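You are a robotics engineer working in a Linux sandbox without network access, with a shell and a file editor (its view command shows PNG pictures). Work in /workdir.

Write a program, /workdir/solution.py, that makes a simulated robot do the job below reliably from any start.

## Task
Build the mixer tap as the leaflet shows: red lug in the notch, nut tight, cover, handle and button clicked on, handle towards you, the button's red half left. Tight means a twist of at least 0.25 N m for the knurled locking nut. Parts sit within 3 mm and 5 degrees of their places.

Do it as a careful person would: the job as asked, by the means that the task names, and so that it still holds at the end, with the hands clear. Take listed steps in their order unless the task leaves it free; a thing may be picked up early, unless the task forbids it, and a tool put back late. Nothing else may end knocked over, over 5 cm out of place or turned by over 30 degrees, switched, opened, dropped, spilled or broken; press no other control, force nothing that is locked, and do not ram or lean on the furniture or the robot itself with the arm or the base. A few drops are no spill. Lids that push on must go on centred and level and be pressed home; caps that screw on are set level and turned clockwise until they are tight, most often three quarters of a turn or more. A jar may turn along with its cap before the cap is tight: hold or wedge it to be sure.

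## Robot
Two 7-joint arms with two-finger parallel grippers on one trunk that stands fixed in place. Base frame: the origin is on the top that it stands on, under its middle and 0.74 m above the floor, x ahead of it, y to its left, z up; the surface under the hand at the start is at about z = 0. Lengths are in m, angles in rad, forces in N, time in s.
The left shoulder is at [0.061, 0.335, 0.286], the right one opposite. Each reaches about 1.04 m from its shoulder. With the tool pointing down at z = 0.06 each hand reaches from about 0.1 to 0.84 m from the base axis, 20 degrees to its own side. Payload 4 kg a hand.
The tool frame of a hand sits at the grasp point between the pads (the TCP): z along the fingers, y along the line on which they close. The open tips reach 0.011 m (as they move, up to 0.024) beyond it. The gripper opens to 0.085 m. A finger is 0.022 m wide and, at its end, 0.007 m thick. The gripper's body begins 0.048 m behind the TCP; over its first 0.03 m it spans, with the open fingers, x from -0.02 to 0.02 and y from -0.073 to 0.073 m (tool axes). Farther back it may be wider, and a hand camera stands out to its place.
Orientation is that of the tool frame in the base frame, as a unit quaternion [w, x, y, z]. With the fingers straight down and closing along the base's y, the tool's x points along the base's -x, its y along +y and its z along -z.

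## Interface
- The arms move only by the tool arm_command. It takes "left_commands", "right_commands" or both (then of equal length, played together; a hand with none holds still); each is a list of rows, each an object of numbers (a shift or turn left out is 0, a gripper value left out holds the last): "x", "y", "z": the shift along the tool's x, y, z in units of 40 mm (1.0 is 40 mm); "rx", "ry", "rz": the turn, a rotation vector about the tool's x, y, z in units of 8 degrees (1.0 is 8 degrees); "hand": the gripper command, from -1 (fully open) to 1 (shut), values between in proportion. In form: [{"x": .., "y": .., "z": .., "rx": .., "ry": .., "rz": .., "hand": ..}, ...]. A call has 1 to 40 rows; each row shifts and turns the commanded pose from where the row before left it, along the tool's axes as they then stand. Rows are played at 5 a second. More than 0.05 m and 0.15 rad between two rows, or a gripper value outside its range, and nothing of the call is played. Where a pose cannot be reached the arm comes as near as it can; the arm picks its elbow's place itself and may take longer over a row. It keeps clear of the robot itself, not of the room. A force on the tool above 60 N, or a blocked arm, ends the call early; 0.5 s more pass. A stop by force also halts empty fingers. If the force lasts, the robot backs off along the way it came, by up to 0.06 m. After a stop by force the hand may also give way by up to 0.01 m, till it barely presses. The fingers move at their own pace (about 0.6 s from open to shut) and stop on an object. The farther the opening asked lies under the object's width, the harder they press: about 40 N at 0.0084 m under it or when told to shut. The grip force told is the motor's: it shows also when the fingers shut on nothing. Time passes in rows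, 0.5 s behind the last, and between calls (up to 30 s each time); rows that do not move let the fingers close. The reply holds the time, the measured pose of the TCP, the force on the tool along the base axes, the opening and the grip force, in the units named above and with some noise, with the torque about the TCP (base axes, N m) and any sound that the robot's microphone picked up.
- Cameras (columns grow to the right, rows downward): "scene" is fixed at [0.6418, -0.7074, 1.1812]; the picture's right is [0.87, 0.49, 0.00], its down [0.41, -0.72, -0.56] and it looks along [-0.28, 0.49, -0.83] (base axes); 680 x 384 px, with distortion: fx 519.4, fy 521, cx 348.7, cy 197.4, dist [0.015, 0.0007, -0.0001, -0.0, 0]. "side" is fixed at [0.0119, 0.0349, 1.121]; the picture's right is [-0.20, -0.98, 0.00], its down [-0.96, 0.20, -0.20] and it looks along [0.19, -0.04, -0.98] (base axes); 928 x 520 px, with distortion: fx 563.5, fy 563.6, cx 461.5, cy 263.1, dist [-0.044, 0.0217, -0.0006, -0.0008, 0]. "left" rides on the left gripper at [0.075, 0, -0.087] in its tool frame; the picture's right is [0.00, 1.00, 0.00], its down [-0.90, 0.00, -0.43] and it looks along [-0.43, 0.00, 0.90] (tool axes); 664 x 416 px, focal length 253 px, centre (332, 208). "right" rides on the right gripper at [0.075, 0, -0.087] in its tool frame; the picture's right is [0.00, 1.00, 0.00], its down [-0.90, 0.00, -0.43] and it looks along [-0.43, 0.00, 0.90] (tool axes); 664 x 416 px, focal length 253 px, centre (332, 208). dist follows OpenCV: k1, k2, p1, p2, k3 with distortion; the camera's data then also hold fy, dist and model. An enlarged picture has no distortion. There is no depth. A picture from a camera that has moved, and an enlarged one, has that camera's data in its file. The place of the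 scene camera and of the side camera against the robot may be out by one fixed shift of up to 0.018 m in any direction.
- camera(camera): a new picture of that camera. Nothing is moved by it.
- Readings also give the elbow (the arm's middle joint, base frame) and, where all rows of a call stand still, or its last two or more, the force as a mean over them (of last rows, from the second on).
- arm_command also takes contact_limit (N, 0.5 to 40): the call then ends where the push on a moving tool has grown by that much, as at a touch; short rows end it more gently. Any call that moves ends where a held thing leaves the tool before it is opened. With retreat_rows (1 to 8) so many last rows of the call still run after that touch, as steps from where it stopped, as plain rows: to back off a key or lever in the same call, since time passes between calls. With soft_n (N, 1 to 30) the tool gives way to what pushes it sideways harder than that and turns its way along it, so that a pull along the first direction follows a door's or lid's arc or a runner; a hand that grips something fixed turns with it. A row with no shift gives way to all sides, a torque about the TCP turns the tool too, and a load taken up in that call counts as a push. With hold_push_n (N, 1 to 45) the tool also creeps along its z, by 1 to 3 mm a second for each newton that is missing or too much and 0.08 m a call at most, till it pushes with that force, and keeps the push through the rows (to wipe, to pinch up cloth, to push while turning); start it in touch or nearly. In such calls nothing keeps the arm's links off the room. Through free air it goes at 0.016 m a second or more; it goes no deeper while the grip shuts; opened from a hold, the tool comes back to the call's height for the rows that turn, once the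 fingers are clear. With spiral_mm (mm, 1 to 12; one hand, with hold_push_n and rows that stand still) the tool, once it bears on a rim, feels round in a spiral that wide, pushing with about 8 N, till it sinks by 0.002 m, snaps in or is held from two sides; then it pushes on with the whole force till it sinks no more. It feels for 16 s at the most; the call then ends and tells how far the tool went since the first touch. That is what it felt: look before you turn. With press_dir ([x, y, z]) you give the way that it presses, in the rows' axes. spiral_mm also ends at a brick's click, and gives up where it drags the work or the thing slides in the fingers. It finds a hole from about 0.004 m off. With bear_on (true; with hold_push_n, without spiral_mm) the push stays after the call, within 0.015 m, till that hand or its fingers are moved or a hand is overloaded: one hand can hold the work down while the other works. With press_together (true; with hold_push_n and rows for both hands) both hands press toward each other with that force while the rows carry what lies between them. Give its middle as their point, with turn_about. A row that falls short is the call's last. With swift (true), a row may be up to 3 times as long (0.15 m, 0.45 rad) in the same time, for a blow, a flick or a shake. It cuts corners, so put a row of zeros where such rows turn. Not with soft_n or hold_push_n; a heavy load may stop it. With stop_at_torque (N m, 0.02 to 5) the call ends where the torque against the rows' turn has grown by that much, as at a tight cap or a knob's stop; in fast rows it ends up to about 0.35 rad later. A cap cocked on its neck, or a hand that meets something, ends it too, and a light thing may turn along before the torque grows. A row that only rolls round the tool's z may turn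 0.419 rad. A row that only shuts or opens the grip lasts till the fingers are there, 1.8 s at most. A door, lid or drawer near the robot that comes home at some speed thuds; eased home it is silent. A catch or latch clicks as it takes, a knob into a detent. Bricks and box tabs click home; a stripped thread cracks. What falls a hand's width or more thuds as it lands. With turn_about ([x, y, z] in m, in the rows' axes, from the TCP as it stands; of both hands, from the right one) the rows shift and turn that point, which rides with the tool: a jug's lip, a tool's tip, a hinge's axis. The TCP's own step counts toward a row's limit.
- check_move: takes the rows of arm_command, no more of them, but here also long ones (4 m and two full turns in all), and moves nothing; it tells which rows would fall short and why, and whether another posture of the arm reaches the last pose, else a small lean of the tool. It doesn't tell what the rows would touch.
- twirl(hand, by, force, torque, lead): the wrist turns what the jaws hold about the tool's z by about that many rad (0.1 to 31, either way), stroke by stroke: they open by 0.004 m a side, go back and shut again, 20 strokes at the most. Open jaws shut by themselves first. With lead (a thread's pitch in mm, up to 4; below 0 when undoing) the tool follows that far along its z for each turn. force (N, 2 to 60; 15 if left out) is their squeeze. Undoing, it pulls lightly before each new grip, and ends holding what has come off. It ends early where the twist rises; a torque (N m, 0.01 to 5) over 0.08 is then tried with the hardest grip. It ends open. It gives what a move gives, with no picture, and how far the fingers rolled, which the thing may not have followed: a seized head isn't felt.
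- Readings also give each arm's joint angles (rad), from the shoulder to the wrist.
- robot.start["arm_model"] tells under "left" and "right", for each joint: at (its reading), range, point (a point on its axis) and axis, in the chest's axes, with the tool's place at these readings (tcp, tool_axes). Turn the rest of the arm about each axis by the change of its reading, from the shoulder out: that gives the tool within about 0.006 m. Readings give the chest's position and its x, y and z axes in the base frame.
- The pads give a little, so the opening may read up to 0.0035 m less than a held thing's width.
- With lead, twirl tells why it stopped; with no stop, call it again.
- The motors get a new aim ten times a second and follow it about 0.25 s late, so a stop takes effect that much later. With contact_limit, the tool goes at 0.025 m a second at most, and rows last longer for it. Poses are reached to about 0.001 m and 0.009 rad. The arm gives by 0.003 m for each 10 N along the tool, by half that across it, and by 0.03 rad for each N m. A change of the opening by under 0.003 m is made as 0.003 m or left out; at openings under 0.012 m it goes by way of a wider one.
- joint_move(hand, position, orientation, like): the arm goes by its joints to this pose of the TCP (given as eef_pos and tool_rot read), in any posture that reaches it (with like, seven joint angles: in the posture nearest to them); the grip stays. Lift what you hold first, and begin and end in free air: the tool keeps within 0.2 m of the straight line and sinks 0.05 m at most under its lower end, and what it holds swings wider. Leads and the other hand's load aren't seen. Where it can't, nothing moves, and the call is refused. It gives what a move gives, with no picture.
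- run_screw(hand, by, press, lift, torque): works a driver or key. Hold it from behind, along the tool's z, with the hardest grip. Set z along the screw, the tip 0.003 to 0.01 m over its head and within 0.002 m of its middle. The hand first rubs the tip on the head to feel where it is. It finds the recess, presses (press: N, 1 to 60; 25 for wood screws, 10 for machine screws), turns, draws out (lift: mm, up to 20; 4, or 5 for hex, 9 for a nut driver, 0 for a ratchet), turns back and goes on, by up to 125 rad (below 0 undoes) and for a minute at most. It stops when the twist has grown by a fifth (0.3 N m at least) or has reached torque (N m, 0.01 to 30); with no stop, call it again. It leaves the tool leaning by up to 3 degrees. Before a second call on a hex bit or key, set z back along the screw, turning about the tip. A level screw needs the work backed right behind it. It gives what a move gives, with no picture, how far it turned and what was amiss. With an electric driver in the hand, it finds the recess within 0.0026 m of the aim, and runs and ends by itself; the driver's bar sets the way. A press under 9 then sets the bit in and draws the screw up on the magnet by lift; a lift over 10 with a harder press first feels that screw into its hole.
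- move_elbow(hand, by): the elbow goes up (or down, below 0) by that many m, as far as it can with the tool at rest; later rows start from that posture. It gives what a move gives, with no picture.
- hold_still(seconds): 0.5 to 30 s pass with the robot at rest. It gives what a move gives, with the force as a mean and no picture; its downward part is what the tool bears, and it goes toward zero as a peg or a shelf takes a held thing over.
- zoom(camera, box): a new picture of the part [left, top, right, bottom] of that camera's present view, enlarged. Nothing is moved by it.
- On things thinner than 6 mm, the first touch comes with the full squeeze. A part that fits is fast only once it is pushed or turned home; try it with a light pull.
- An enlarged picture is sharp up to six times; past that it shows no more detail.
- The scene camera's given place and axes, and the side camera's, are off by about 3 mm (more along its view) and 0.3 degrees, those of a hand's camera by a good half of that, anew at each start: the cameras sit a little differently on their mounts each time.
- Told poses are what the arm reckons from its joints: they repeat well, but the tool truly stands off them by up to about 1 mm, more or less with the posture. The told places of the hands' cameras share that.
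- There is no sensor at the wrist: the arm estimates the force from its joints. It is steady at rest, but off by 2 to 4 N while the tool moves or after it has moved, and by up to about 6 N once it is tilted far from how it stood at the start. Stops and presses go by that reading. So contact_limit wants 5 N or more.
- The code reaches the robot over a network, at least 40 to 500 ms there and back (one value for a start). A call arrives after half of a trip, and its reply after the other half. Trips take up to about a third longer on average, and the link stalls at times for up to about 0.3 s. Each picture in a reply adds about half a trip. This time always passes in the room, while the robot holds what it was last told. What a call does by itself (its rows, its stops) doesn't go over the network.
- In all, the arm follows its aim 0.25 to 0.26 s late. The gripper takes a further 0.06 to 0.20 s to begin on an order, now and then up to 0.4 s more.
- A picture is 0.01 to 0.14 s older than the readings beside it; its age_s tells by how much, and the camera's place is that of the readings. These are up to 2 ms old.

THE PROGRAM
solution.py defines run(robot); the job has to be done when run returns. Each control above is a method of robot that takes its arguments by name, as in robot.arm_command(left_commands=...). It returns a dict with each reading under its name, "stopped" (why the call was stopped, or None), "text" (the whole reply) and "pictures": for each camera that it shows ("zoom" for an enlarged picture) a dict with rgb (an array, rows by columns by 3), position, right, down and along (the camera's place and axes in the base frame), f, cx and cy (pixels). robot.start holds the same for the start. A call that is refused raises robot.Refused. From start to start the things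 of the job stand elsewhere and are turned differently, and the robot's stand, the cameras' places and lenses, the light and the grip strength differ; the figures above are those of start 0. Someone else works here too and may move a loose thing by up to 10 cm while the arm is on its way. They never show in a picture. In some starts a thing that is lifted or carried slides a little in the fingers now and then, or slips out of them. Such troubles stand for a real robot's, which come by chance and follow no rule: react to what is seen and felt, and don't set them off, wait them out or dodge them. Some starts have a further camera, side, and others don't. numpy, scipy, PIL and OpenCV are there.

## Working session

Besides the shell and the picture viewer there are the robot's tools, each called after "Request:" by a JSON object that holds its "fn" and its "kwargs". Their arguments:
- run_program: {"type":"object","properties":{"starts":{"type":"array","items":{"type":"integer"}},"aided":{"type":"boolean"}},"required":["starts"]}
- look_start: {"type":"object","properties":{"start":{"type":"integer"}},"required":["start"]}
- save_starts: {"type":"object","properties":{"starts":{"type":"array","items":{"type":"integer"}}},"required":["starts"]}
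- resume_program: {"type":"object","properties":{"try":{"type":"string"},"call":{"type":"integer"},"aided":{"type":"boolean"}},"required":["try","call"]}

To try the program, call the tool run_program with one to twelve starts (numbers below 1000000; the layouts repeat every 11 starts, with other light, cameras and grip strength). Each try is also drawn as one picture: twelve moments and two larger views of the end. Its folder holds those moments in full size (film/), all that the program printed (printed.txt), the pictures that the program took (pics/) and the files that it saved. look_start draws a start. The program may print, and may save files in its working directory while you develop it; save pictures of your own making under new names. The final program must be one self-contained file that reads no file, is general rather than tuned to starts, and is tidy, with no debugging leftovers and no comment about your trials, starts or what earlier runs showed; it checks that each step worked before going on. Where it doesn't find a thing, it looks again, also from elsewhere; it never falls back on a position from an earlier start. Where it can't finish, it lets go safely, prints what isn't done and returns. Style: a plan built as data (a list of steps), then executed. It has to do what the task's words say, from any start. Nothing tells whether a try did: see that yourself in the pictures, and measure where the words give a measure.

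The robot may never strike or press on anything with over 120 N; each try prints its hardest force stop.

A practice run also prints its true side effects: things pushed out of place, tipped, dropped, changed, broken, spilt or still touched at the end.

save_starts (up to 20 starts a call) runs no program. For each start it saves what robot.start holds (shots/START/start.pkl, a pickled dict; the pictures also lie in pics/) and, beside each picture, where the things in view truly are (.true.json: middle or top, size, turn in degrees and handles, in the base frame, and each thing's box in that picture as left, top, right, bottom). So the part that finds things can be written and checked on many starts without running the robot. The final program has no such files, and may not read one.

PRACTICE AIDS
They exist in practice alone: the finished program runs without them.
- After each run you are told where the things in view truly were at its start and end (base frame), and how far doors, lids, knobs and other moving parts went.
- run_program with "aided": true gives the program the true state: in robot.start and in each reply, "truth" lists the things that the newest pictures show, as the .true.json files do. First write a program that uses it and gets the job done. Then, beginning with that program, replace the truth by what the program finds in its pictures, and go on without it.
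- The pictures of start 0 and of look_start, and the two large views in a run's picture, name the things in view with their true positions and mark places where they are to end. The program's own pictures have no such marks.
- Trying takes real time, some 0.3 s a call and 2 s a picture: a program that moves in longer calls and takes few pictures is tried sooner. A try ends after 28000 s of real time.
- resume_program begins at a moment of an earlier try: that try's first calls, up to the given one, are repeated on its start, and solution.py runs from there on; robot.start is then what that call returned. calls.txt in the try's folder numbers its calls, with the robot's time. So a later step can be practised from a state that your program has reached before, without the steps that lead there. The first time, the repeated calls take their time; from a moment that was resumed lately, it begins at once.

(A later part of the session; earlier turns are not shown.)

```bash
cd /workdir && cat src/50_room.py src/60_mover.py
```

```text
# ---------------------------------------------------------------- the room, and routes through it

def pillar(place, radius, low, high, direction=0.0, reach=(0.0, 0.0)):
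    """An upright cylinder; reach draws it out along and across the direction, into a box with round corners."""
    return [place[0], place[1], (low + high) / 2, radius, (high - low) / 2, direction, *reach]


def pillars_of(spheres):
    spheres = np.reshape(spheres, (-1, 4))
    return np.column_stack([spheres, 0.8 * spheres[:, 3], np.zeros((len(spheres), 3))])


MAST = np.array([pillar((0, 0), 0.05, 0, 0.08), pillar((-0.1, 0), 0.07, 0.76, 0.9),
                 pillar((-0.016, 0), 0.012, 0.075, 0.11, reach=(0.076, 0.016))]
                + [pillar((-0.266 * (z - 0.1), 0), 0.027, z - 0.02, z + 0.02) for z in np.arange(0.12, 0.74, 0.04)])


def beside(places, obstacle):
    """How far the places are from a pillar, seen from above."""
    x, y, _, radius, _, direction, length, width = obstacle
    local = (places[..., :2] - (x, y)) @ spin(2, direction)[:2, :2]
    return np.hypot(np.maximum(np.abs(local[..., 0]) - length, 0), np.maximum(np.abs(local[..., 1]) - width, 0)) - radius


def gaps(spheres, pillars):
    """The clearance of each ball from the nearest pillar."""
    nearest = np.full(spheres.shape[:-1], np.inf)
    for obstacle in pillars:
        aside, above = beside(spheres, obstacle), np.abs(spheres[..., 2] - obstacle[2]) - obstacle[4]
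        outside = np.hypot(np.maximum(aside, 0), np.maximum(above, 0))
        nearest = np.minimum(nearest, outside + np.minimum(np.maximum(aside, above), 0))
    return nearest - spheres[..., 3]


def crowding(spheres, clearances, margin=0.008):
    """A cost for balls that come near something; it is about 1 for each that touches."""
    return (np.maximum(1 - clearances / (margin + 0.5 * spheres[..., 3]), 0) ** 2).sum(-1)


def hindrance(spheres, pillars, margin=0.008):
    clearances = gaps(spheres, pillars)
    return np.where(clearances.min(-1) > -2 * MM, crowding(spheres, clearances, margin), np.inf)


class Room:
    """How high unknown things may stand: wherever a camera saw bare table, its line of sight was free."""
    CELL, CORNER, SHAPE = 5 * MM, np.array([-0.4, -0.85]), (260, 360)
    LEVELS = np.array([0.0, 0.02, 0.04, 0.07, 0.11, 0.16, 0.22])

    def __init__(self):
        self.cells = self.CORNER + self.CELL * np.moveaxis(np.indices(self.SHAPE), 0, -1)
        self.free = np.zeros(self.LEVELS.shape + self.SHAPE, bool)
        self.known = np.zeros(self.SHAPE, bool)
        self.distances = np.zeros(self.free.shape, np.float32)

    def add(self, view):
        bare = cv2.morphologyEx((view.bare > 0.5).astype(np.uint8), cv2.MORPH_OPEN, np.ones((3, 3)))
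        for index, level in enumerate(self.LEVELS):
            self.free[index:] |= view.sample(bare, view.project(balls(self.cells, level))) > 0

    def leave_out(self, pillars):
        """Works out the distances to unknown things, which are all but these."""
        for obstacle in pillars:
            self.known |= beside(self.cells, obstacle) < 12 * MM
        for index, free in enumerate(self.free):
            self.distances[index] = self.CELL * cv2.distanceTransform(np.uint8(self.known | free), cv2.DIST_L2, 3)

    def cell(self, places):
        return np.clip(np.round((places[..., :2] - self.CORNER) / self.CELL).astype(int), 0, np.array(self.SHAPE) - 1)

    def gaps(self, spheres):
        cell = self.cell(spheres)
        level = np.maximum(np.searchsorted(self.LEVELS, spheres[..., 2] - 0.7 * spheres[..., 3]) - 1, 0)
        return self.distances[level, cell[..., 0], cell[..., 1]] - spheres[..., 3]

    def doubt(self, spheres):
        """A cost for balls in or near space that was never seen to be free; high up, only walls can be there."""
        near = np.clip(1 - self.gaps(spheres) / (0.008 + 0.5 * spheres[..., 3]), 0, 2) ** 2
        return (near * np.where(spheres[..., 2] > 0.28, 0.03, 0.25)).sum(-1)


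@dataclass
class Route:
    """Tool poses that one arm can pass through in straight lines, and its joint angles there."""
    arm: Arm
    poses: np.ndarray
    joints: np.ndarray
    cost: float
    choice: int


def routes(arm, poses, hand, pillars, room, bias=0.0):
    """Rates choices of pose sequences (choices by poses by 4 by 4); returns the feasible ones, best first."""
    joints, slack = (np.stack(values) for values in zip(*(arm.solve(poses, swivel) for swivel in SWIVELS)))
    feasible = (slack.min(-1) > 0.04) & (np.abs(np.diff(joints, axis=2)).max((2, 3), initial=0) < 2)
    cost = np.where(feasible, 4 * np.maximum(0.35 - slack.min(-1), 0) + 0.8 * SWIVELS[:, None] ** 2 + bias, np.inf)
    cost += 0.06 * np.abs(joints[:, :, 0] - arm.joints).max(-1)
    cost[feasible] += hindrance(arm.link_balls(joints[feasible]), pillars).max(-1, initial=0)
    swivels, cost = cost.argmin(0), cost.min(0)
    feasible = np.isfinite(cost)
    spheres = carried_balls(poses[feasible], hand)
    cost[feasible] += (hindrance(spheres, pillars) + room.doubt(spheres)).max(-1, initial=0)
    return [Route(arm, poses[choice], joints[swivels[choice], choice], cost[choice], choice)
            for choice in np.argsort(cost) if np.isfinite(cost[choice])]


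def hands_down(places, yaws, pitches=0.0):
    places, yaws, pitches = np.broadcast_arrays(places, np.asarray(yaws)[..., None], np.asarray(pitches)[..., None])
    return np.array([hand_down(*each) for each in zip(places, yaws[:, 0], pitches[:, 0])])


def at_least(poses, height):
    lifted = np.array(poses)
    lifted[..., 2, 3] = np.maximum(lifted[..., 2, 3], height)
    return lifted


# ---------------------------------------------------------------- moving about

CARRY_HEIGHT, PARK_HEIGHT = 0.29, 0.37
YAWS = np.arange(0, 360, 15) * DEG


class Mover:
    """Takes either arm to a place, with the other one out of its way."""

    def __init__(self, robot):
        self.robot, readings = robot, dict(robot.start)
        self.arms = [Arm(robot, name, readings) for name in ("left", "right")]
        self.room = Room()
        self.frame_parts = np.vstack([MAST] + [
            [pillar(arm.shoulder, 0.05, 0, 0.2), pillar(arm.shoulder, 0.065, 0.2, 0.34),
             pillar(arm.shoulder - [0.025, 0, 0], 0.04, 0, 0.12)] for arm in self.arms])
        for arm in self.arms:
            self.room.add(View.of(robot.start["pictures"][arm.name], arm.mount, arm.gain))
        self.room.leave_out(self.frame_parts)

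    def other(self, arm):
        return self.arms[arm is self.arms[0]]

    def rise(self, arm, height=CARRY_HEIGHT):
        if arm.aim[2, 3] < height - 0.005:
            arm.line(at_least(arm.aim, height), step=0.025)

    def make_way(self, arm, joints):
        """Parks the other arm if it is near this one at any of these joint angles."""
        idle, busy = self.other(arm), pillars_of(arm.all_balls(joints)[:, np.r_[:7, -8:0]])
        if gaps(idle.all_balls(idle.joints), busy).min() > 0.05:
            return
        self.rise(idle)
        radius, azimuth, turn = grid((0.17, 0.23, 0.3), np.arange(-120, 121, 20) * DEG, YAWS[::3])
        places = idle.shoulder * [1, 1, 0] + np.column_stack([radius * np.cos(azimuth), radius * np.sin(azimuth),
                                                              np.full(len(radius), PARK_HEIGHT)])
        poses, hand = hands_down(places, azimuth + turn)[:, None], hand_balls(idle.opening)
        nearness = hindrance(carried_balls(poses[:, 0], hand), busy, margin=0.1)
        for route in routes(idle, poses, hand, np.vstack([self.frame_parts, busy]), self.room, nearness)[:12]:
            if idle.swing(route.poses[0], route.joints[0]):
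                return

    def go(self, route, goal=None):
        """Brings the arm to the route's first pose, which is high enough to swing to; tells whether it is there."""
        arm = route.arm
        self.rise(arm)
        self.make_way(arm, np.vstack([np.linspace(arm.joints, route.joints[0], 6)[1:], route.joints[1:]]))
        if "no clear posture" in arm.check(route.poses[-1]):
            return False
        return arm.swing(route.poses[0], route.joints[0]) and apart(arm.pose, route.poses[0])[0] < 0.005

    def take(self, choices):
        """Follows the first of the routes that the robot accepts up to its first pose."""
        for route in sorted(choices, key=lambda choice: choice.cost)[:15]:
            if self.go(route):
                return route
        raise Setback("no way there is clear")
```

```bash
cd /workdir && cat src/70_job.py
```

```text
# ---------------------------------------------------------------- the job

STATIONS = (((0.25, -0.14), 180), ((0.25, -0.14), 0), ((0.27, 0.26), 180), ((0.27, 0.26), 0))
MORE_STATIONS = (((0.2, 0.45), 0), ((0.12, 0.17), 0), ((0.12, -0.17), 0), ((0.25, -0.45), 0), ((0.25, 0.05), 90),
                 ((0.25, 0.05), -90), ((0.42, 0.45), 180), ((0.42, -0.35), 180), ((0.38, 0.05), 180),
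                 ((0.0, 0.17), 90), ((0.0, -0.17), -90), ((0.1, 0.55), -90), ((0.1, -0.55), 90))
STATION_HEIGHT = 0.36
SQUEEZE = 12 * MM
LOOK_BACK, HOVER = 70 * MM, 12 * MM
LOWEST_TCP = 0.09       # below this the palm would meet the top of the tap body
TIGHT = 0.4


@dataclass(frozen=True)
class Seat:
    """Where a part goes: the heights of its underside (mm) as it meets the tap and when home, and its turn."""
    kind: Kind
    meets: float
    home: float
    turn: float = 0


@dataclass(eq=False)
class Part:
    kind: Kind
    pose: np.ndarray = None
    seat: Seat = None

    def pillars(self):
        if self.pose is None:
            return np.zeros((0, 8))
        kind = self.kind
        ends = carried(self.pose, [(0, 0, 0), (0, 0, kind.height * MM)])
        body = pillar(ends.mean(0), kind.radius * MM + np.linalg.norm(np.diff(ends[:, :2], axis=0)) / 2, *np.sort(ends[:, 2]))
        return np.vstack([body, pillars_of(carried_balls(self.pose, kind.limb_balls))])


@dataclass
class Load:
    """A part in a hand; held is its pose in the tool frame."""
    arm: Arm
    part: Part
    grip: Grip
    held: np.ndarray

    @property
    def pose(self):
        return self.arm.pose @ self.held

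    def tool(self, poses):
        return poses @ np.linalg.inv(self.held)


def hand_with(kind, grip, held):
    return np.vstack([hand_balls((grip.width + grip.play) * MM), carried_balls(held, kind.limb_balls)])


class Job(Mover):
    def __init__(self, robot, seats):
        super().__init__(robot)
        self.parts = [Part(seat.kind) for seat in seats]
        self.tap, self.load = None, None

    # ------------------------------------------------------------ knowing where things are

    def loose(self, name=None):
        return [part for part in self.parts if part.seat is None and name in (None, part.kind.name)
                and not (self.load and self.load.part is part)]

    def pillars(self, but=None, stack=True):
        """The robot's frame, the tap and the parts; without the stack, only the limbs of what is mounted."""
        pillars = [self.frame_parts]
        if self.tap is not None:
            pillars.append(pillar(self.tap[:3, 3], 3 * MM, 0, 0.03, heading(self.tap), (0.052, 0.072)))
            pillars += [pillar(self.tap[:3, 3], BODY.radius * MM, 0, BODY.height * MM)] * stack
        pillars += [part.pillars()[0 if stack or part.seat is None else 1:] for part in self.parts if part is not but]
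        return np.vstack(pillars)

    def look_down(self, place, yaw):
        """A view from above at a station, by whichever arm gets there best."""
        dx, dy, turn = grid((0, -0.04, 0.04), (0, -0.04, 0.04), np.array([0, -15, 15, -40, 40]) * DEG)
        poses = hands_down(np.column_stack([place[0] + dx, place[1] + dy, np.full(len(dx), STATION_HEIGHT)]),
                           yaw * DEG + turn)[:, None]
        arm = self.take(route for arm in self.arms for route in routes(
            arm, poses, hand_balls(FULL_OPENING), self.frame_parts, self.room, 10 * np.hypot(dx, dy) + 2 * np.abs(turn))).arm
        if arm.opening < FULL_OPENING - 5 * MM:
            arm.set_opening(FULL_OPENING)
        wide = arm.picture()
        self.room.add(wide)
        return View.from_above([wide] + arm.tiles())

    def search(self, stations, wanted, least=1):
        """Looks from one station after another, till the wanted parts are found; notes all loose parts that it sees."""
        found, views = [], []
        for index, station in enumerate(stations):
            try:
                views.append(self.look_down(*station))
            except Setback:
                continue
            names = [part.kind.name for part in self.loose()] + [BODY.name] * (self.tap is None)
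            found += [each for each in sightings(views[-1], names) if not self.through_tap(each)]
            self.note(agreed(found, names), views)
            self.room.leave_out(self.pillars())
            if index + 1 >= least and self.tap is not None and all(part.pose is not None for part in wanted):
                return
        raise Setback("not found: " + (", ".join(part.kind.name for part in wanted if part.pose is None) or BODY.name))

    def through_tap(self, sighting):
        return (self.tap is not None and sighting.kind is not BODY
                and sighting.miss(carried(self.tap, bar((0, 0, 0.06), (0, 0, 0.12)))) < 15 * MM)

    def note(self, seen, views):
        unseen = self.loose()
        for sighting in seen:
            if sighting.kind is BODY:
                self.tap = self.facing_robot(sighting.pose, views)
                continue
            part = min((part for part in unseen if part.kind.name == sighting.kind.name),
                       key=lambda part: 0.04 if part.pose is None else apart(part.pose, sighting.pose)[0])
            part.kind, part.pose = sighting.kind, sighting.pose
            unseen.remove(part)

    @staticmethod
    def facing_robot(pose, views):
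        """The tap's frame, its x square to the block's long side and towards the robot: the side of the notch."""
        guesses = [pose @ turned(angle * DEG) for angle in range(0, 180, 2)]
        fits = [refine(view, BLOCK, scan(view, BLOCK, guesses, 5 * MM), (2 * MM, 2 * MM, MM, 1e-4, 1e-4, 0.05))
                for view in views]
        towards = np.arctan2(-pose[1, 3], -pose[0, 3])
        angle = towards + wrapped(heading(max(fits, key=lambda fit: fit[1])[0]) - towards, np.pi)
        return frame(pose[:3, 3] * [1, 1, 0], spin(2, angle))

    def survey(self):
        self.search(STATIONS + MORE_STATIONS, self.parts, len(STATIONS))

    def find_again(self, part, place):
        part.pose = None
        towards = np.arctan2(place[1], place[0]) / DEG
        self.search([(place, towards), (place, towards + 180), *sorted(
            STATIONS + MORE_STATIONS, key=lambda station: np.linalg.norm(np.subtract(station[0], place[:2])))], [part])

    def measure_body(self):
        for arm in self.arms:
            self.calibrate(arm)
        self.tap[:3, 3] = np.mean([arm.tap[:3, 3] for arm in self.arms], axis=0)

    def calibrate(self, arm):
        """Looks at the body's rim from several sides, to learn how the camera sits and where the arm finds the tap."""
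        tour = ((0, CARRY_HEIGHT), (0, 0.15), (55, 0.2), (110, 0.15), (110, 0.25))
        poses = np.array([[hand_down(self.tap[:3, 3] + UP * height, yaw + turn * DEG) for turn, height in tour]
                          for yaw in YAWS])
        route = self.take(routes(arm, poses, hand_balls(FULL_OPENING), self.pillars(), self.room))
        arm.mount, body, cameras, rims, blocks = np.zeros(6), self.tap, [], [], []
        for pose in route.poses:
            arm.move(pose)
            view = arm.zoom(carried(body, BODY.top)[0], 0.036)
            body, quality = sighted(view, BODY, body, 10 * MM)
            if quality > 0.35:
                cameras.append(view.pose)
                rims.append(np.linalg.solve(view.pose, body @ np.append(BODY.top, 1))[:3])
        if len(rims) < 4:
            raise Setback("the rim of the tap body isn't clear to see")
        rims, cameras = np.array(rims), np.array(cameras)

        def misfit(guess):
            errors = (carried(cameras @ twist(guess[:6]), rims[:, None])[:, 0] - guess[6:]) / (0.002 * rims[:, 2:])
            return np.hstack([errors.ravel(), guess[:3] / (2 * MM), guess[3:6] / 0.003, (guess[8] - BODY.top[2]) / MM])

        fit = least_squares(misfit, np.append(np.zeros(6), self.tap[:3, 3] + BODY.top), x_scale=MM, loss="soft_l1")
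        arm.mount, arm.tap = fit.x[:6], frame(fit.x[6:] - BODY.top, self.tap[:3, :3])

    # ------------------------------------------------------------ taking a part

    def way_on(self, arm, seat, held, turns):
        """For each turn of the part, the tool poses high above its seat, just above it and at the lowest."""
        tools = np.array([arm.tap @ turned(turn) for turn in turns]) @ np.linalg.inv(held)
        lowest = at_least(raised(tools, seat.home * MM), LOWEST_TCP)
        hover = raised(tools, seat.meets * MM + HOVER)
        return np.stack([at_least(raised(hover, 0.04), CARRY_HEIGHT), hover, lowest], axis=1)

    def grasps(self, part, seat):
        """Routes to the part, rated by how well the arm can then also bring it to its seat."""
        kind, grip = part.kind, part.kind.grip
        grips, leans = grip.poses()
        tools = part.pose @ grips
        look = tools @ frame((0, 0, -LOOK_BACK))
        poses = np.stack([at_least(look, CARRY_HEIGHT), look, tools, at_least(tools, CARRY_HEIGHT)], axis=1)
        hand = hand_balls((grip.width + grip.play) * MM)
        turns = [seat.turn * DEG] if kind.marks else YAWS[::4]
        choices = []
        for arm in self.arms:
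            found = routes(arm, poses, hand, self.pillars(but=part), self.room, 3 * np.abs(leans))[:24]
            for route in found:
                held = np.linalg.inv(grips[route.choice])
                onward = routes(arm, self.way_on(arm, seat, held, turns), hand_with(kind, grip, held),
                                self.pillars(but=part, stack=False), self.room)
                if onward:
                    choices.append(replace(route, cost=route.cost + onward[0].cost))
        return choices

    def look_closely(self, arm, part):
        """Renews the part's pose from a close picture; tells whether it lies as it was thought to."""
        before, lay = part.pose, part.kind
        view = arm.zoom(carried(before, lay.top)[0], 0.1 if lay.limb else (lay.radius + 22) * MM)
        flat = before @ np.linalg.inv(lay.stance)
        best = max((lying(view, kind, flat @ kind.stance, 14 * MM) for kind in KINDS if kind.name == lay.name),
                   key=lambda each: each.score)
        if best.score < 0.3:
            self.find_again(part, before[:3, 3])
            return False
        part.kind, part.pose = best.kind, best.pose
        if lay.rise == best.kind.rise and not lay.marks and abs(wrapped(heading(best.pose) - heading(before))) > np.pi / 2:
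            part.pose = part.pose @ turned(np.pi)
        distance, angle = apart(before, part.pose)
        return best.kind is lay and distance < 16 * MM and angle < 14 * DEG

    def fetch(self, part, seat):
        for _ in range(4):
            if part.pose is None:
                self.find_again(part, self.tap[:3, 3])
            route = self.take(self.grasps(part, seat))
            arm, grip, held = route.arm, part.kind.grip, np.linalg.solve(route.poses[2], part.pose)
            arm.set_opening((grip.width + grip.play) * MM)
            arm.move(route.poses[1])
            if self.look_closely(arm, part):
                return self.grasp(Load(arm, part, grip, held))
        raise Setback(f"the {part.kind.name} isn't where it was seen")

    def grasp(self, load):
        arm, part, grip = load.arm, load.part, load.grip
        goal = load.tool(part.pose)
        arm.settle(goal @ frame((0, 0, -min(0.045, (part.kind.height - grip.tips + 4) * MM))))
        touched = arm.line(raised(goal, -3 * MM * grip.felt), step=4 * MM, contact_limit=6)
        if arm.pose[2, 3] > goal[2, 3] + 2.5 * MM:
            raise Setback(f"the fingers met something on their way to the {part.kind.name}")
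        if touched:
            goal = raised(goal, arm.pose[2, 3] + 0.4 * MM - goal[2, 3])
        arm.settle(goal)
        arm.set_opening(grip.width * MM - SQUEEZE)
        load.held = np.linalg.solve(arm.pose, part.pose)
        self.load = load
        self.feel_hold()
        part.kind = next(kind for kind in KINDS if kind.name == part.kind.name)
        arm.line(raised(arm.aim, 0.035), step=8 * MM)
        self.feel_hold()

    def feel_hold(self):
        """Checks by the opening that the part is between the fingers."""
        load = self.load
        if not -4.5 * MM < load.arm.opening - load.grip.width * MM < 3 * MM:
            self.load, load.part.pose = None, frame(load.pose[:3, 3] * [1, 1, 0]) @ turned(heading(load.pose)) @ load.part.kind.stance
            load.arm.set_opening((load.grip.width + load.grip.play) * MM)
            raise Setback(f"the {load.part.kind.name} isn't in the fingers")

    def look_at_load(self):
        self.feel_hold()
        load, kind = self.load, self.load.part.kind
        view = load.arm.zoom(carried(load.pose, kind.top)[0], 0.06 if kind.limb else (kind.radius + 12) * MM)
        pose, quality = gripped(view, kind, load.pose, load.arm.pose)
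        if quality > 0.3:
            load.held = np.linalg.solve(load.arm.pose, pose)

    # ------------------------------------------------------------ putting a part on

    def offer(self, seat):
        """Brings the part to just above where it meets the tap; returns its place there at height zero."""
        load, kind = self.load, seat.kind
        arm, turns = load.arm, [seat.turn * DEG] if kind.marks else YAWS
        route = self.take(routes(arm, self.way_on(arm, seat, load.held, turns), hand_with(kind, load.grip, load.held),
                                 self.pillars(but=load.part, stack=False), self.room))
        self.feel_hold()
        place = arm.tap @ turned(turns[route.choice])
        arm.move(raised(route.poses[1], 5 * MM), step=0.025)
        for _ in range(3):
            before = load.held
            self.look_at_load()
            arm.settle(load.tool(raised(place, seat.meets * MM + 5 * MM)))
            if apart(before, load.held)[0] < 2 * MM:
                break
        return place

    def lower(self, place, height, force, step=2 * MM):
        """Lowers the load to the height (mm) or till it meets this force; returns the height that it came to."""
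        load = self.load
        load.arm.line(load.tool(raised(place, height * MM)), step=step, contact_limit=force)
        return (load.pose[2, 3] - place[2, 3]) / MM

    def let_go(self, seat, place):
        load, self.load = self.load, None
        load.arm.set_opening((load.grip.width + load.grip.play) * MM)
        load.part.seat, load.part.pose = seat, raised(place, seat.home * MM)
        return load.arm

    def inspect(self, arm, part):
        """Backs the hand off and measures by how much the part stands above its seat."""
        seat = part.seat
        arm.line(at_least(raised(arm.aim, 0.02), max(seat.home + seat.kind.height, BODY.height) * MM + 0.05))
        expected = raised(arm.tap @ turned(seat.turn * DEG), seat.home * MM)
        view = arm.zoom(carried(expected, seat.kind.top)[0], 0.09 if seat.kind.limb else 0.045)
        pose, quality = seated(view, seat.kind, expected, 15 * MM)
        return pose, quality

    def take_up(self, seat):
        if self.load is None:
            self.fetch(min(self.loose(seat.kind.name), key=lambda part: part.pose is None), seat)
        return self.load.part, self.offer(seat)

    def drop_on(self, seat):
        part, place = self.take_up(seat)
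        self.lower(place, seat.meets - 2.5, 6, MM)
        self.inspect(self.let_go(seat, place), part)

    def slide_on(self, seat):
        part, place = self.take_up(seat)
        load = self.load
        deepest = max(seat.home + (1.5 - load.grip.tips if load.grip.tips < 0 else -2),
                      (LOWEST_TCP - load.tool(place)[2, 3]) / MM)
        if self.lower(place, max(deepest, seat.meets - 12), 8) > seat.meets - 5:
            raise Setback(f"the {seat.kind.name} met the rim")
        if deepest < seat.meets - 12:
            self.lower(place, deepest, 12, 4 * MM)
        self.inspect(self.let_go(seat, place), part)

    def screw_on(self, seat):
        part, place = self.take_up(seat)
        self.lower(place, seat.home, 8)
        arm = self.load.arm
        if tilt(arm.pose @ turned(np.pi, 0)) > 2 * DEG:
            height = self.load.pose[2, 3]
            self.let_go(seat, place)
            tools = hands_down(arm.tap[:3, 3] + UP * (height + NUT.grip.tips * MM + tip_reach(0.05)), YAWS)
            route = self.take(routes(arm, np.stack([at_least(tools, CARRY_HEIGHT), tools], axis=1), hand_balls(0.066),
                                     self.pillars(stack=False), self.room))
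            arm.move(raised(route.poses[1], 0.03))
            arm.settle(route.poses[1])
        self.load, part.seat = None, seat
        for _ in range(4):
            reply = arm.call("twirl", hand=arm.name, by=20, force=15, torque=TIGHT, lead=1.5)
            arm.aim = arm.pose
            if reply["stopped"]:
                break
        part.pose = raised(place, seat.home * MM)
        arm.set_opening(0.066)
        self.inspect(arm, part)

    def click_on(self, seat):
        part, place = self.take_up(seat)
        self.lower(place, seat.home - 3, 7, 1.5 * MM)
        self.look_at_load()
        self.lower(place, seat.home - 14, 36, MM)
        self.look_at_load()
        self.inspect(self.let_go(seat, place), part)

    def withdraw(self):
        for arm in self.arms:
            self.rise(arm)


# ---------------------------------------------------------------- the plan

@dataclass(frozen=True)
class Step:
    goal: str
    action: object
    seat: Seat = None


PLAN = [
    Step("parts found", Job.survey),
    Step("tap body measured", Job.measure_body),
    Step("gasket on the body", Job.drop_on, Seat(GASKET, 118, 30)),
    Step("plinth ring on the gasket", Job.slide_on, Seat(PLINTH, 118, 34)),
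    Step("lower slide ring on", Job.slide_on, Seat(SLIDE, 118, 47)),
    Step("spout on", Job.slide_on, Seat(SPOUT, 118, 51.5)),
    Step("upper slide ring on", Job.slide_on, Seat(SLIDE, 118, 101.5)),
    Step("cartridge in, its red lug in the notch", Job.slide_on, Seat(CARTRIDGE, 118, 78)),
    Step("nut tight", Job.screw_on, Seat(NUT, 150, 106)),
    Step("dome cover clicked on", Job.click_on, Seat(DOME, 150, 106)),
    Step("handle clicked on, towards the robot", Job.click_on, Seat(HANDLE, 150, 134)),
    Step("button clicked on, red half left", Job.click_on, Seat(BUTTON, 169, 161, -90)),
    Step("hands clear", Job.withdraw),
]
ATTEMPTS = 4


def achieve(job, step):
    for _ in range(ATTEMPTS):
        try:
            step.action(job, *[step.seat] * bool(step.seat))
            return True
        except Setback as setback:
            print(f"{step.goal}: {setback}")
    return False


def run(robot):
    job = Job(robot, [step.seat for step in PLAN if step.seat])
    for index, step in enumerate(PLAN):
        if not achieve(job, step):
            print("Not done: " + "; ".join(step.goal for step in PLAN[index:]))
            return
    print("The tap is built.")
```

```bash
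cd /workdir && cat dev/hooks.py dev/dbg.py dev/y1.py dev/lib.py dev/mont.py
```

```text
# ---- development hooks
import functools, os
_N=[0];_JOB=[None];_TRUTH={};_CALLS=[0]
def _log(*a): print(*a,flush=True)
def _wrapfit(name):
    f=globals()[name]
    @functools.wraps(f)
    def g(view,kind,guess,*a,**k):
        r=f(view,kind,guess,*a,**k)
        if view.size[0]>1000: return r
        P,q=(r.pose,r.score) if isinstance(r,Sighting) else r
        _N[0]+=1;nm=f"f{_N[0]:03d}_{name}_{kind.name.split()[0]}"
        im=show(view,[(kind.outline,P)]);cv2.imwrite(nm+'.jpg',im,[1,90])
        job=_JOB[0];arm=min(job.arms,key=lambda a:np.linalg.norm((a.pose@CAMERA)[:3,3]-view.eye))
        pickle.dump(dict(rgb=np.clip(view.rgb,0,255).astype(np.uint8),pose=view.pose,f=view.f,centre=view.centre,kind=KINDS.index(kind),guess=guess,args=a,fit=P,q=q,tool=arm.pose,opening=arm.opening),open(nm+'.pkl','wb'))
        _log(f"    {nm} q {q:.2f} {ps(P)} | d {np.round((P[:3,3]-guess[:3,3])*1000,1)} {apart(P,guess)[1]/DEG:.1f}deg")
        return r
    globals()[name]=g
for _n in ('lying','sighted','gripped','seated'): _wrapfit(_n)
class _Rb:
    def __init__(s,r): s._r=r
    def __getattr__(s,k):
        f=getattr(s._r,k)
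        if not callable(f) or k=='Refused': return f
        def g(**a):
            _CALLS[0]+=1
            try: r=f(**a)
            except s._r.Refused as e:
                _log('    REFUSED',k,e);raise
            if k in('arm_command','joint_move','twirl','hold_still'):
                n=a.get('hand') or ('left' if 'left_commands' in a else 'right')
                ex=" ".join(l for l in r["text"].split("\n") if not l.startswith(("left_","right_","time_s","chest","left joints","right joints"))).strip()
                o={x:y for x,y in a.items() if x not in('left_commands','right_commands','hand','position','orientation','like')}
                rows=a.get(n+'_commands',[]);hand=[round(x['hand'],2) for x in rows if 'hand' in x]
                if VERBOSE or r['stopped'] or 'sound' in ex or o:
                    _log(f"   #{_CALLS[0]} t{r['time_s']:.0f} {n[0]} {k[:5]}{len(rows)} {o or ''}{hand or ''} p{np.round(np.array(r[n+'_eef_pos'])*1000,1)} F{np.round(r[n+'_force'],1)} w{r[n+'_gripper_width']*1000:.1f} {ex[:300]}")
            return r
        return g
VERBOSE=True
def _wrapm(cls,name,post=None):
    f=getattr(cls,name)
    @functools.wraps(f)
    def g(self,*a,**k):
        r=f(self,*a,**k)
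        post(self,r,*a)
        return r
    setattr(cls,name,g)
def _desc(T):
    z=T[:3,2];return f"yaw {heading(T)/DEG:.0f} lean {np.arccos(-z[2])/DEG:.0f}"
_wrapm(Mover,'take',lambda s,r,*a:_log(f"  take {r.arm.name} cost {r.cost:.2f} {_desc(r.poses[-1])} swivel {r.joints[0][2]:.2f}"))
_wrapm(Job,'calibrate',lambda s,r,arm:_log('  calib',arm.name,np.round(arm.mount*1000,1),ps(arm.tap)))
_wrapm(Job,'lower',lambda s,r,*a:_log(f'  lower to {a[1]:.1f} -> {r:.1f}'))
_wrapm(Job,'search',lambda s,r,*a:_log('  search:',ps(s.tap),'\n'+'\n'.join(f"      {p.kind.name} {p.kind.rise} {ps(p.pose) if p.pose is not None else None}" for p in s.loose())))
_achieve=achieve
def _state(job):
    return dict(tap=job.tap,parts=[(KINDS.index(p.kind),p.pose,None if p.seat is None else [s.seat for s in PLAN].index(p.seat)) for p in job.parts],
        arms=[(a.mount,a.tap,a.gain) for a in job.arms],room=(job.room.free,job.room.known),start={k:job.robot.start[k] for k in('arm_model','pictures')})
def achieve(job,step):
    _JOB[0]=job;i=PLAN.index(step)
    if RESUME and i<RESUME[1]: return True
    if RESUME and i==RESUME[1]:
        st=_ST[0];job.tap=st['tap']
        for p,(k,P,s) in zip(job.parts,st['parts']): p.kind,p.pose,p.seat=KINDS[k],P,None if s is None else PLAN[s].seat
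        for a,x in zip(job.arms,st['arms']): a.mount,a.tap,a.gain=x
        job.room.free,job.room.known=st['room'];job.room.leave_out(job.pillars())
    pickle.dump(_state(job),open(f'state{i}.pkl','wb'))
    _log(f"=== {i} {step.goal} (call {_CALLS[0]}, t {job.arms[0].readings['time_s']:.0f}, real {time.time()-_T0:.0f})")
    if STOP is not None and i>=STOP: return True
    return _achieve(job,step)
_run=run;_ST=[None];_T0=time.time()
RESUME=None;STOP=None
def run(robot):
    if RESUME:
        _ST[0]=pickle.load(open(f'/workdir/{RESUME[0]}/state{RESUME[1]}.pkl','rb'));robot.start.update(_ST[0]['start'])
    _run(_Rb(robot))

# ---- development helpers
import pickle, time, sys
np.set_printoptions(precision=4, suppress=True, linewidth=200)
def show(view, items, name=None, scale=1):
    im = cv2.resize(np.clip(view.rgb[..., ::-1],0,255).astype(np.uint8), None, fx=scale, fy=scale, interpolation=cv2.INTER_CUBIC)
    for outline, pose, *bl in items:
        for u in (view.trace(outline, pose, *bl)[1] + .5) * scale - .5:
            cv2.circle(im, tuple(np.round(u * 16).astype(int)), 14, (255, 0, 255), -1, cv2.LINE_AA, 4)
    if name: cv2.imwrite(name + '.png', im)
    return im
def ps(T):
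    return f"xyz {np.round(T[:3,3]*1000,2)} head {heading(T)/DEG:.1f} z {np.round(T[:3,2]/DEG,1)[:2]}"
def load_view(path, mount=np.zeros(6)):
    import json
    p = json.load(open(path[:-4] + '.json')); p['rgb'] = cv2.imread(path)[..., ::-1].copy()
    return View.of(p, mount, np.ones(3))

def _exp(job,seat):
    part=job.parts[0];route=job.take([r for r in job.grasps(part,seat) if tilt(r.poses[2]@turned(np.pi,0))<0.01]);a=route.arm
    global VERBOSE;VERBOSE=False
    a.set_opening(0.017);a.move(route.poses[1]);G=a.aim.copy()
    def e(tag): print(tag,'err to aim',np.round((a.pose[:3,3]-a.aim[:3,3])*1000,2),'rel G',np.round((a.pose[:3,3]-G[:3,3])*1000,2),round(apart(a.pose,a.aim)[1]/DEG,2),a.reading('force'))
    e('arrive')
    for i in range(3): a.play([{'x':0.}]);e('zero')
    for i in range(2): a.call('hold_still',seconds=1);e('still')
    for d in ([1,0,0],[1,0,0],[-1,0,0],[-1,0,0],[0,.5,0],[0,.5,0],[0,-.5,0],[0,-.5,0],[0,0,.5],[0,0,.5],[0,0,-.5],[0,0,-.5],[0,0,-5],[0,0,-5],[0,0,5],[0,0,5]):
        a.line(frame(np.array(d)*MM)@a.aim);e(str(d))
    for d in ([1,0,0],[-1,0,0],[0,0,-5],[0,0,5]):
        g=frame(np.array(d)*MM)@a.aim;a.play(a.rows(g,.035)+[{'x':0.}]*3);a.aim=g;e('3 more rows '+str(d))
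    grip=np.linalg.solve(part.pose,route.poses[2]);yaw=heading(route.poses[2])
    for back,ask in ((0,8),(0,6),(0.5,8),(0,0),(0.5,6),(1,8)):
        a.line(G);job.look_closely(a,part)
        T=hand_down(part.pose[:3,3]+UP*tip_reach(0.009),yaw)@frame([0,0.023,0])
        a.line(raised(T,0.008));s=a.line(raised(T,-0.004),step=.002,contact_limit=6);print('touch',s and s[:60],np.round((a.pose[:3,3]-T[:3,3])*1000,1),a.reading('force'))
        if back: a.line(raised(a.aim,back*MM))
        a.set_opening(ask*MM);print(back,ask,'closed',np.round((a.pose[:3,3]-T[:3,3])*1000,1),a.reading('force'),a.opening,a.reading('finger_force'))
        s=a.line(raised(T,0.008),step=.004);a.call('hold_still',seconds=4);print('   lifted',s,a.opening,a.reading('finger_force'))
        a.line(raised(T,0.001),step=.004);a.set_opening(0.017)
PLAN[2]=replace(PLAN[2],action=_exp)
import os
_src=''.join(open('/workdir/'+f).read() for f in os.environ.get('SRC','src/10_head.py src/15_colour.py src/20_vision.py src/30_parts.py src/40_arm.py src/50_room.py dev/dbg.py').split())
exec(compile(_src,'lib','exec'))
import glob
def survey(n):
    f=sorted(glob.glob(f'/workdir/runs/*_start{n}/survey.pkl'))[-1]
    d=pickle.load(open(f,'rb'));out=[]
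    for i in range(4):
        name,pics=d[i]
        g=colour_gain(pics[0]['rgb'],np.ones(3))
        out.append([View.of(p,np.zeros(6),g) for p in pics])
    return d['truth'],out
NAMES={'base gasket':'gasket','plinth ring':'plinth ring','slide ring':'slide ring','swivel spout':'spout','valve cartridge':'cartridge','knurled locking nut':'nut','dome cover':'dome cover','tap handle':'handle','hot and cold button':'button'}
def true_poses(tr):
    out=[]
    for t in (tr.values() if isinstance(tr,dict) else tr):
        if t['name'] not in NAMES: continue
        k=[k for k in KINDS if k.name==NAMES[t['name']]][0];c=np.array(t['centre'],float);y=t['yaw']*DEG
        if k is SPOUT:
            R=spin(2,y-90*DEG)@spin(1,(12.3 if t['tilt']>6 else t['tilt'])*DEG);P=frame(c-R@[0.077,0,0.037],R)
        elif k is HANDLE:
            R=spin(2,y-90*DEG);P=frame(c-R@[0.0345,0,0.017],R)
        else:
            h=y-90*DEG if k is CARTRIDGE else y+np.pi
            P=frame([c[0],c[1],t['foot_top_z'][0]],spin(2,h))
        if not any(k2 is k and apart(P,P2)[0]<0.02 for k2,P2 in out): out.append((k,P))
    return out
import sys,cv2,numpy as np
def mont(files,out,cols=3,size=None,label=True):
    ims=[]
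    for f in files:
        im=cv2.imread(f) if isinstance(f,str) else f
        if im is None: continue
        if size: im=cv2.resize(im,size,interpolation=cv2.INTER_AREA)
        im=im.copy()
        if label and isinstance(f,str): cv2.putText(im,'/'.join(f.split('/')[-2:])[-40:],(4,16),0,0.5,(0,255,255),1)
        ims.append(im)
    h=max(i.shape[0] for i in ims);w=max(i.shape[1] for i in ims)
    ims=[cv2.copyMakeBorder(i,0,h-i.shape[0],0,w-i.shape[1],cv2.BORDER_CONSTANT) for i in ims]
    while len(ims)%cols: ims.append(np.zeros_like(ims[0]))
    cv2.imwrite(out,np.vstack([np.hstack(ims[i:i+cols]) for i in range(0,len(ims),cols)]))
if __name__=='__main__':
    a=sys.argv[1:];out=a.pop(0);cols=int(a.pop(0));size=None
    if 'x' in a[0] and a[0][0].isdigit() and not a[0].endswith('png'): size=tuple(map(int,a.pop(0).split('x')))
    mont(a,out,cols,size)
```

```bash
cd /workdir && ls . my runs start0/pics | head -150; cat runs/014_start1/calls.txt | head -120
```

```text
.:
build.sh
dev
mk.sh
my
pics
runs
shots
solution.py
src
src_old1
start0

my:
a.txt
b.txt
cal0.npy
leaf.png
m.png
ov_a.png
ov_b.png
ov_c.png
state.pkl

runs:
002_start11
003_start11
004_start0
005_start0
006_start0
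007_start0
008_start0
009_start0
010_start0
011_start0
012_start7
013_start0
013_start1
013_start10
013_start2
013_start3
013_start4
013_start5
013_start6
013_start8
013_start9
014_start1
015_start1

start0/pics:
000_left.json
000_left.png
000_right.json
000_right.png
000_scene.json
000_scene.png
000_side.json
000_side.png
1 0.5 s check_move
2 2.8 s joint_move
3 3.1 s camera
4 3.7 s zoom
5 4.3 s zoom
6 4.8 s zoom
7 5.3 s zoom
8 5.9 s zoom
9 6.4 s zoom
10 16.2 s joint_move
11 16.6 s check_move
12 21.8 s joint_move
13 22.1 s camera
14 22.7 s zoom
15 23.2 s zoom
16 23.8 s zoom
17 24.3 s zoom
18 24.8 s zoom
19 25.3 s zoom
20 31.5 s check_move
21 43.4 s joint_move
22 43.8 s camera
23 44.4 s zoom
24 44.9 s zoom
25 45.4 s zoom
26 45.9 s zoom
27 46.5 s zoom
28 47.0 s zoom
29 52.7 s check_move
30 62.2 s joint_move
31 62.6 s camera
32 63.2 s zoom
33 63.8 s zoom
34 64.3 s zoom
35 64.8 s zoom
36 65.3 s zoom
37 65.8 s zoom
38 72.3 s check_move
39 75.6 s joint_move
40 76.7 s arm_command
41 77.0 s zoom
42 79.0 s arm_command
43 79.4 s zoom
44 81.9 s arm_command
45 82.3 s zoom
46 84.8 s arm_command
47 85.2 s zoom
48 87.0 s arm_command
49 87.3 s zoom
50 89.0 s arm_command
51 91.7 s joint_move
52 92.1 s check_move
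53 97.7 s joint_move
54 98.8 s arm_command
55 99.1 s zoom
56 101.1 s arm_command
57 101.5 s zoom
58 104.0 s arm_command
59 104.3 s zoom
60 106.9 s arm_command
61 107.3 s zoom
62 109.1 s arm_command
63 109.5 s zoom
64 111.3 s arm_command
65 119.2 s joint_move
66 119.5 s check_move
67 127.2 s joint_move
68 128.8 s arm_command
69 130.8 s arm_command
70 131.2 s zoom
71 133.6 s arm_command
72 135.2 s arm_command
73 136.3 s arm_command
74 137.3 s arm_command
75 138.4 s arm_command
76 139.4 s arm_command
77 140.7 s arm_command
78 142.1 s arm_command
79 143.6 s arm_command
80 146.5 s arm_command
81 147.9 s joint_move
82 148.3 s check_move
83 149.5 s joint_move
84 150.6 s arm_command
85 152.6 s arm_command
86 153.0 s zoom
87 156.1 s arm_command
88 159.5 s joint_move
89 159.9 s check_move
90 161.4 s joint_move
91 162.5 s arm_command
92 164.8 s arm_command
93 165.1 s zoom
94 167.1 s arm_command
95 168.1 s arm_command
96 169.3 s arm_command
97 170.4 s arm_command
98 171.8 s arm_command
99 172.9 s arm_command
100 173.9 s arm_command
101 175.0 s arm_command
102 176.0 s arm_command
103 177.5 s arm_command
104 178.8 s arm_command
105 180.3 s arm_command
106 183.5 s arm_command
107 184.7 s joint_move
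108 185.0 s check_move
109 186.2 s joint_move
110 187.3 s arm_command
111 189.3 s arm_command
112 189.7 s zoom
113 192.5 s arm_command
114 196.7 s joint_move
115 197.1 s check_move
116 201.1 s joint_move
117 201.4 s camera
118 202.0 s zoom
119 202.5 s zoom
120 203.0 s zoom
```

View /workdir/start0/pics/000_side.png

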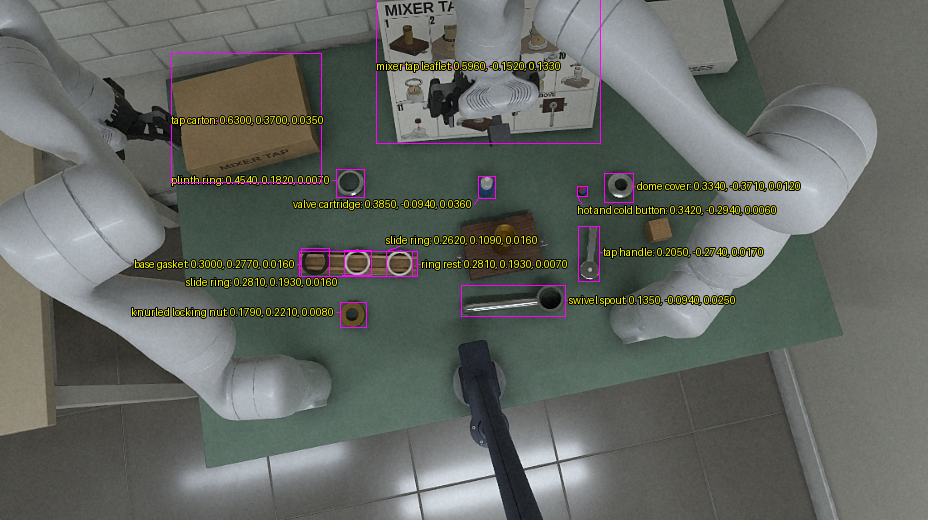

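View /workdir/my/leaf.png

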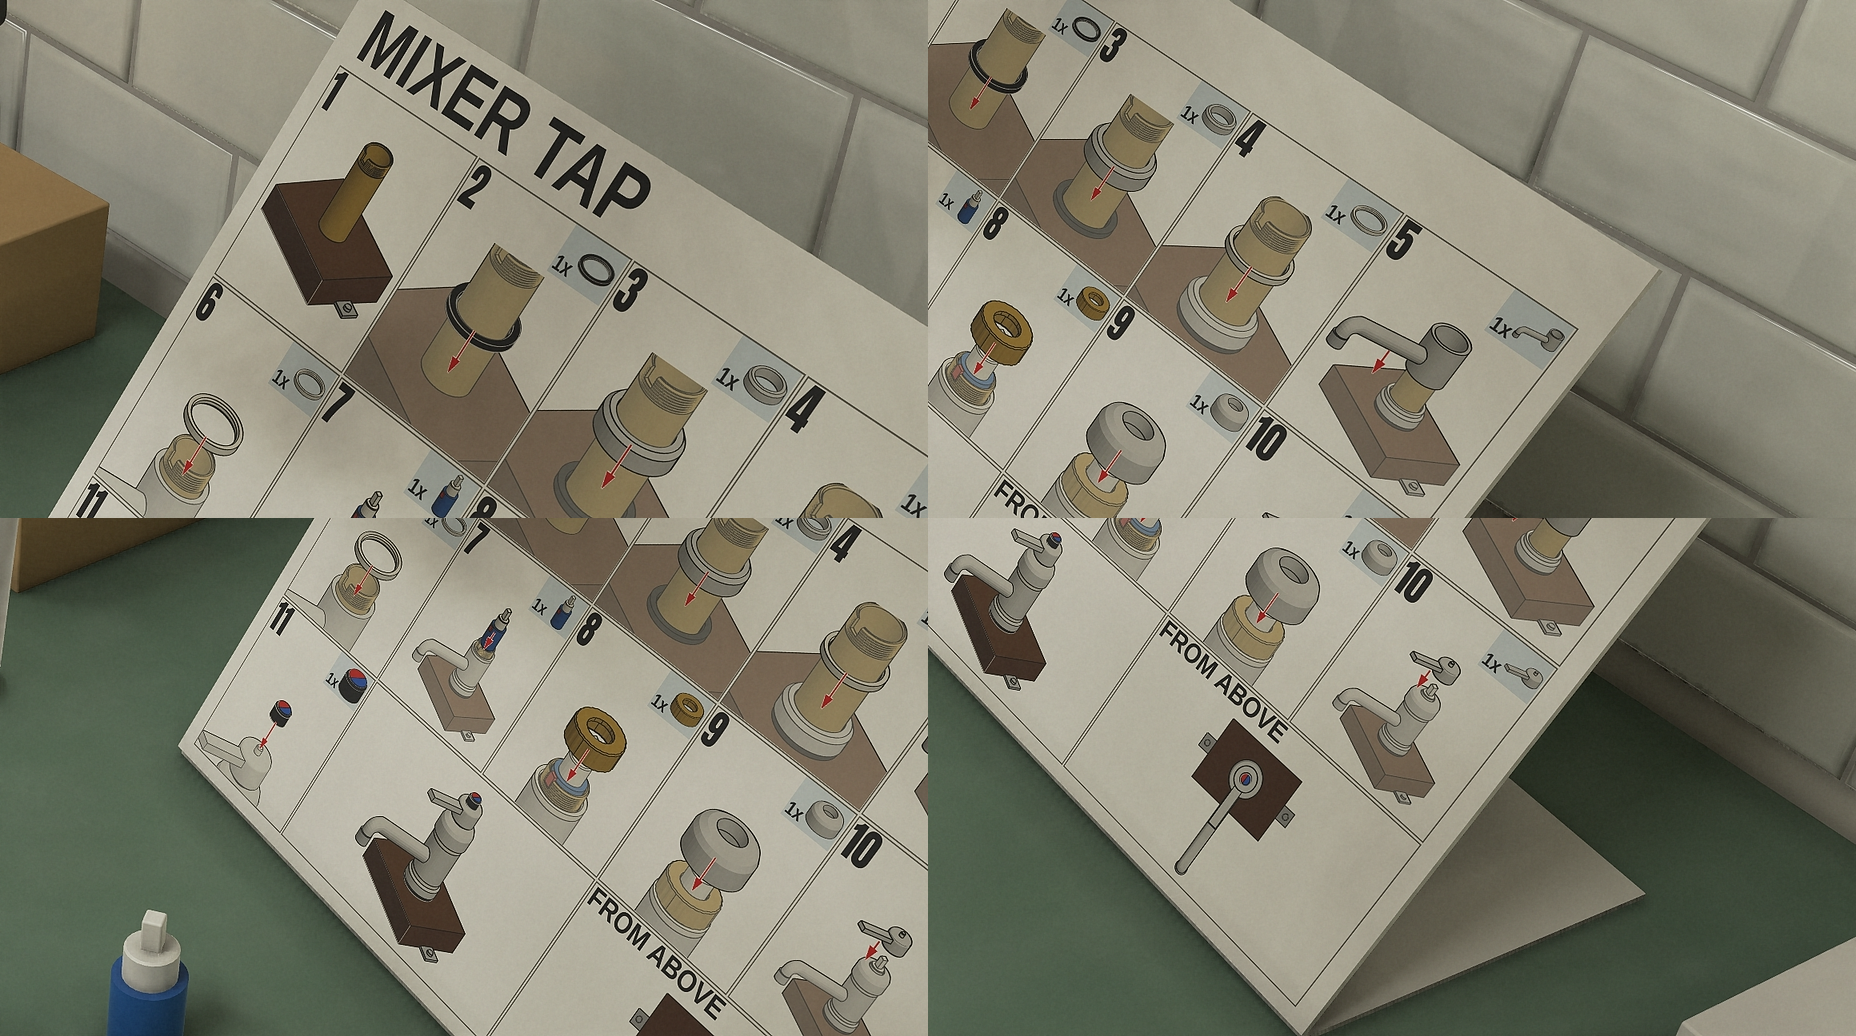

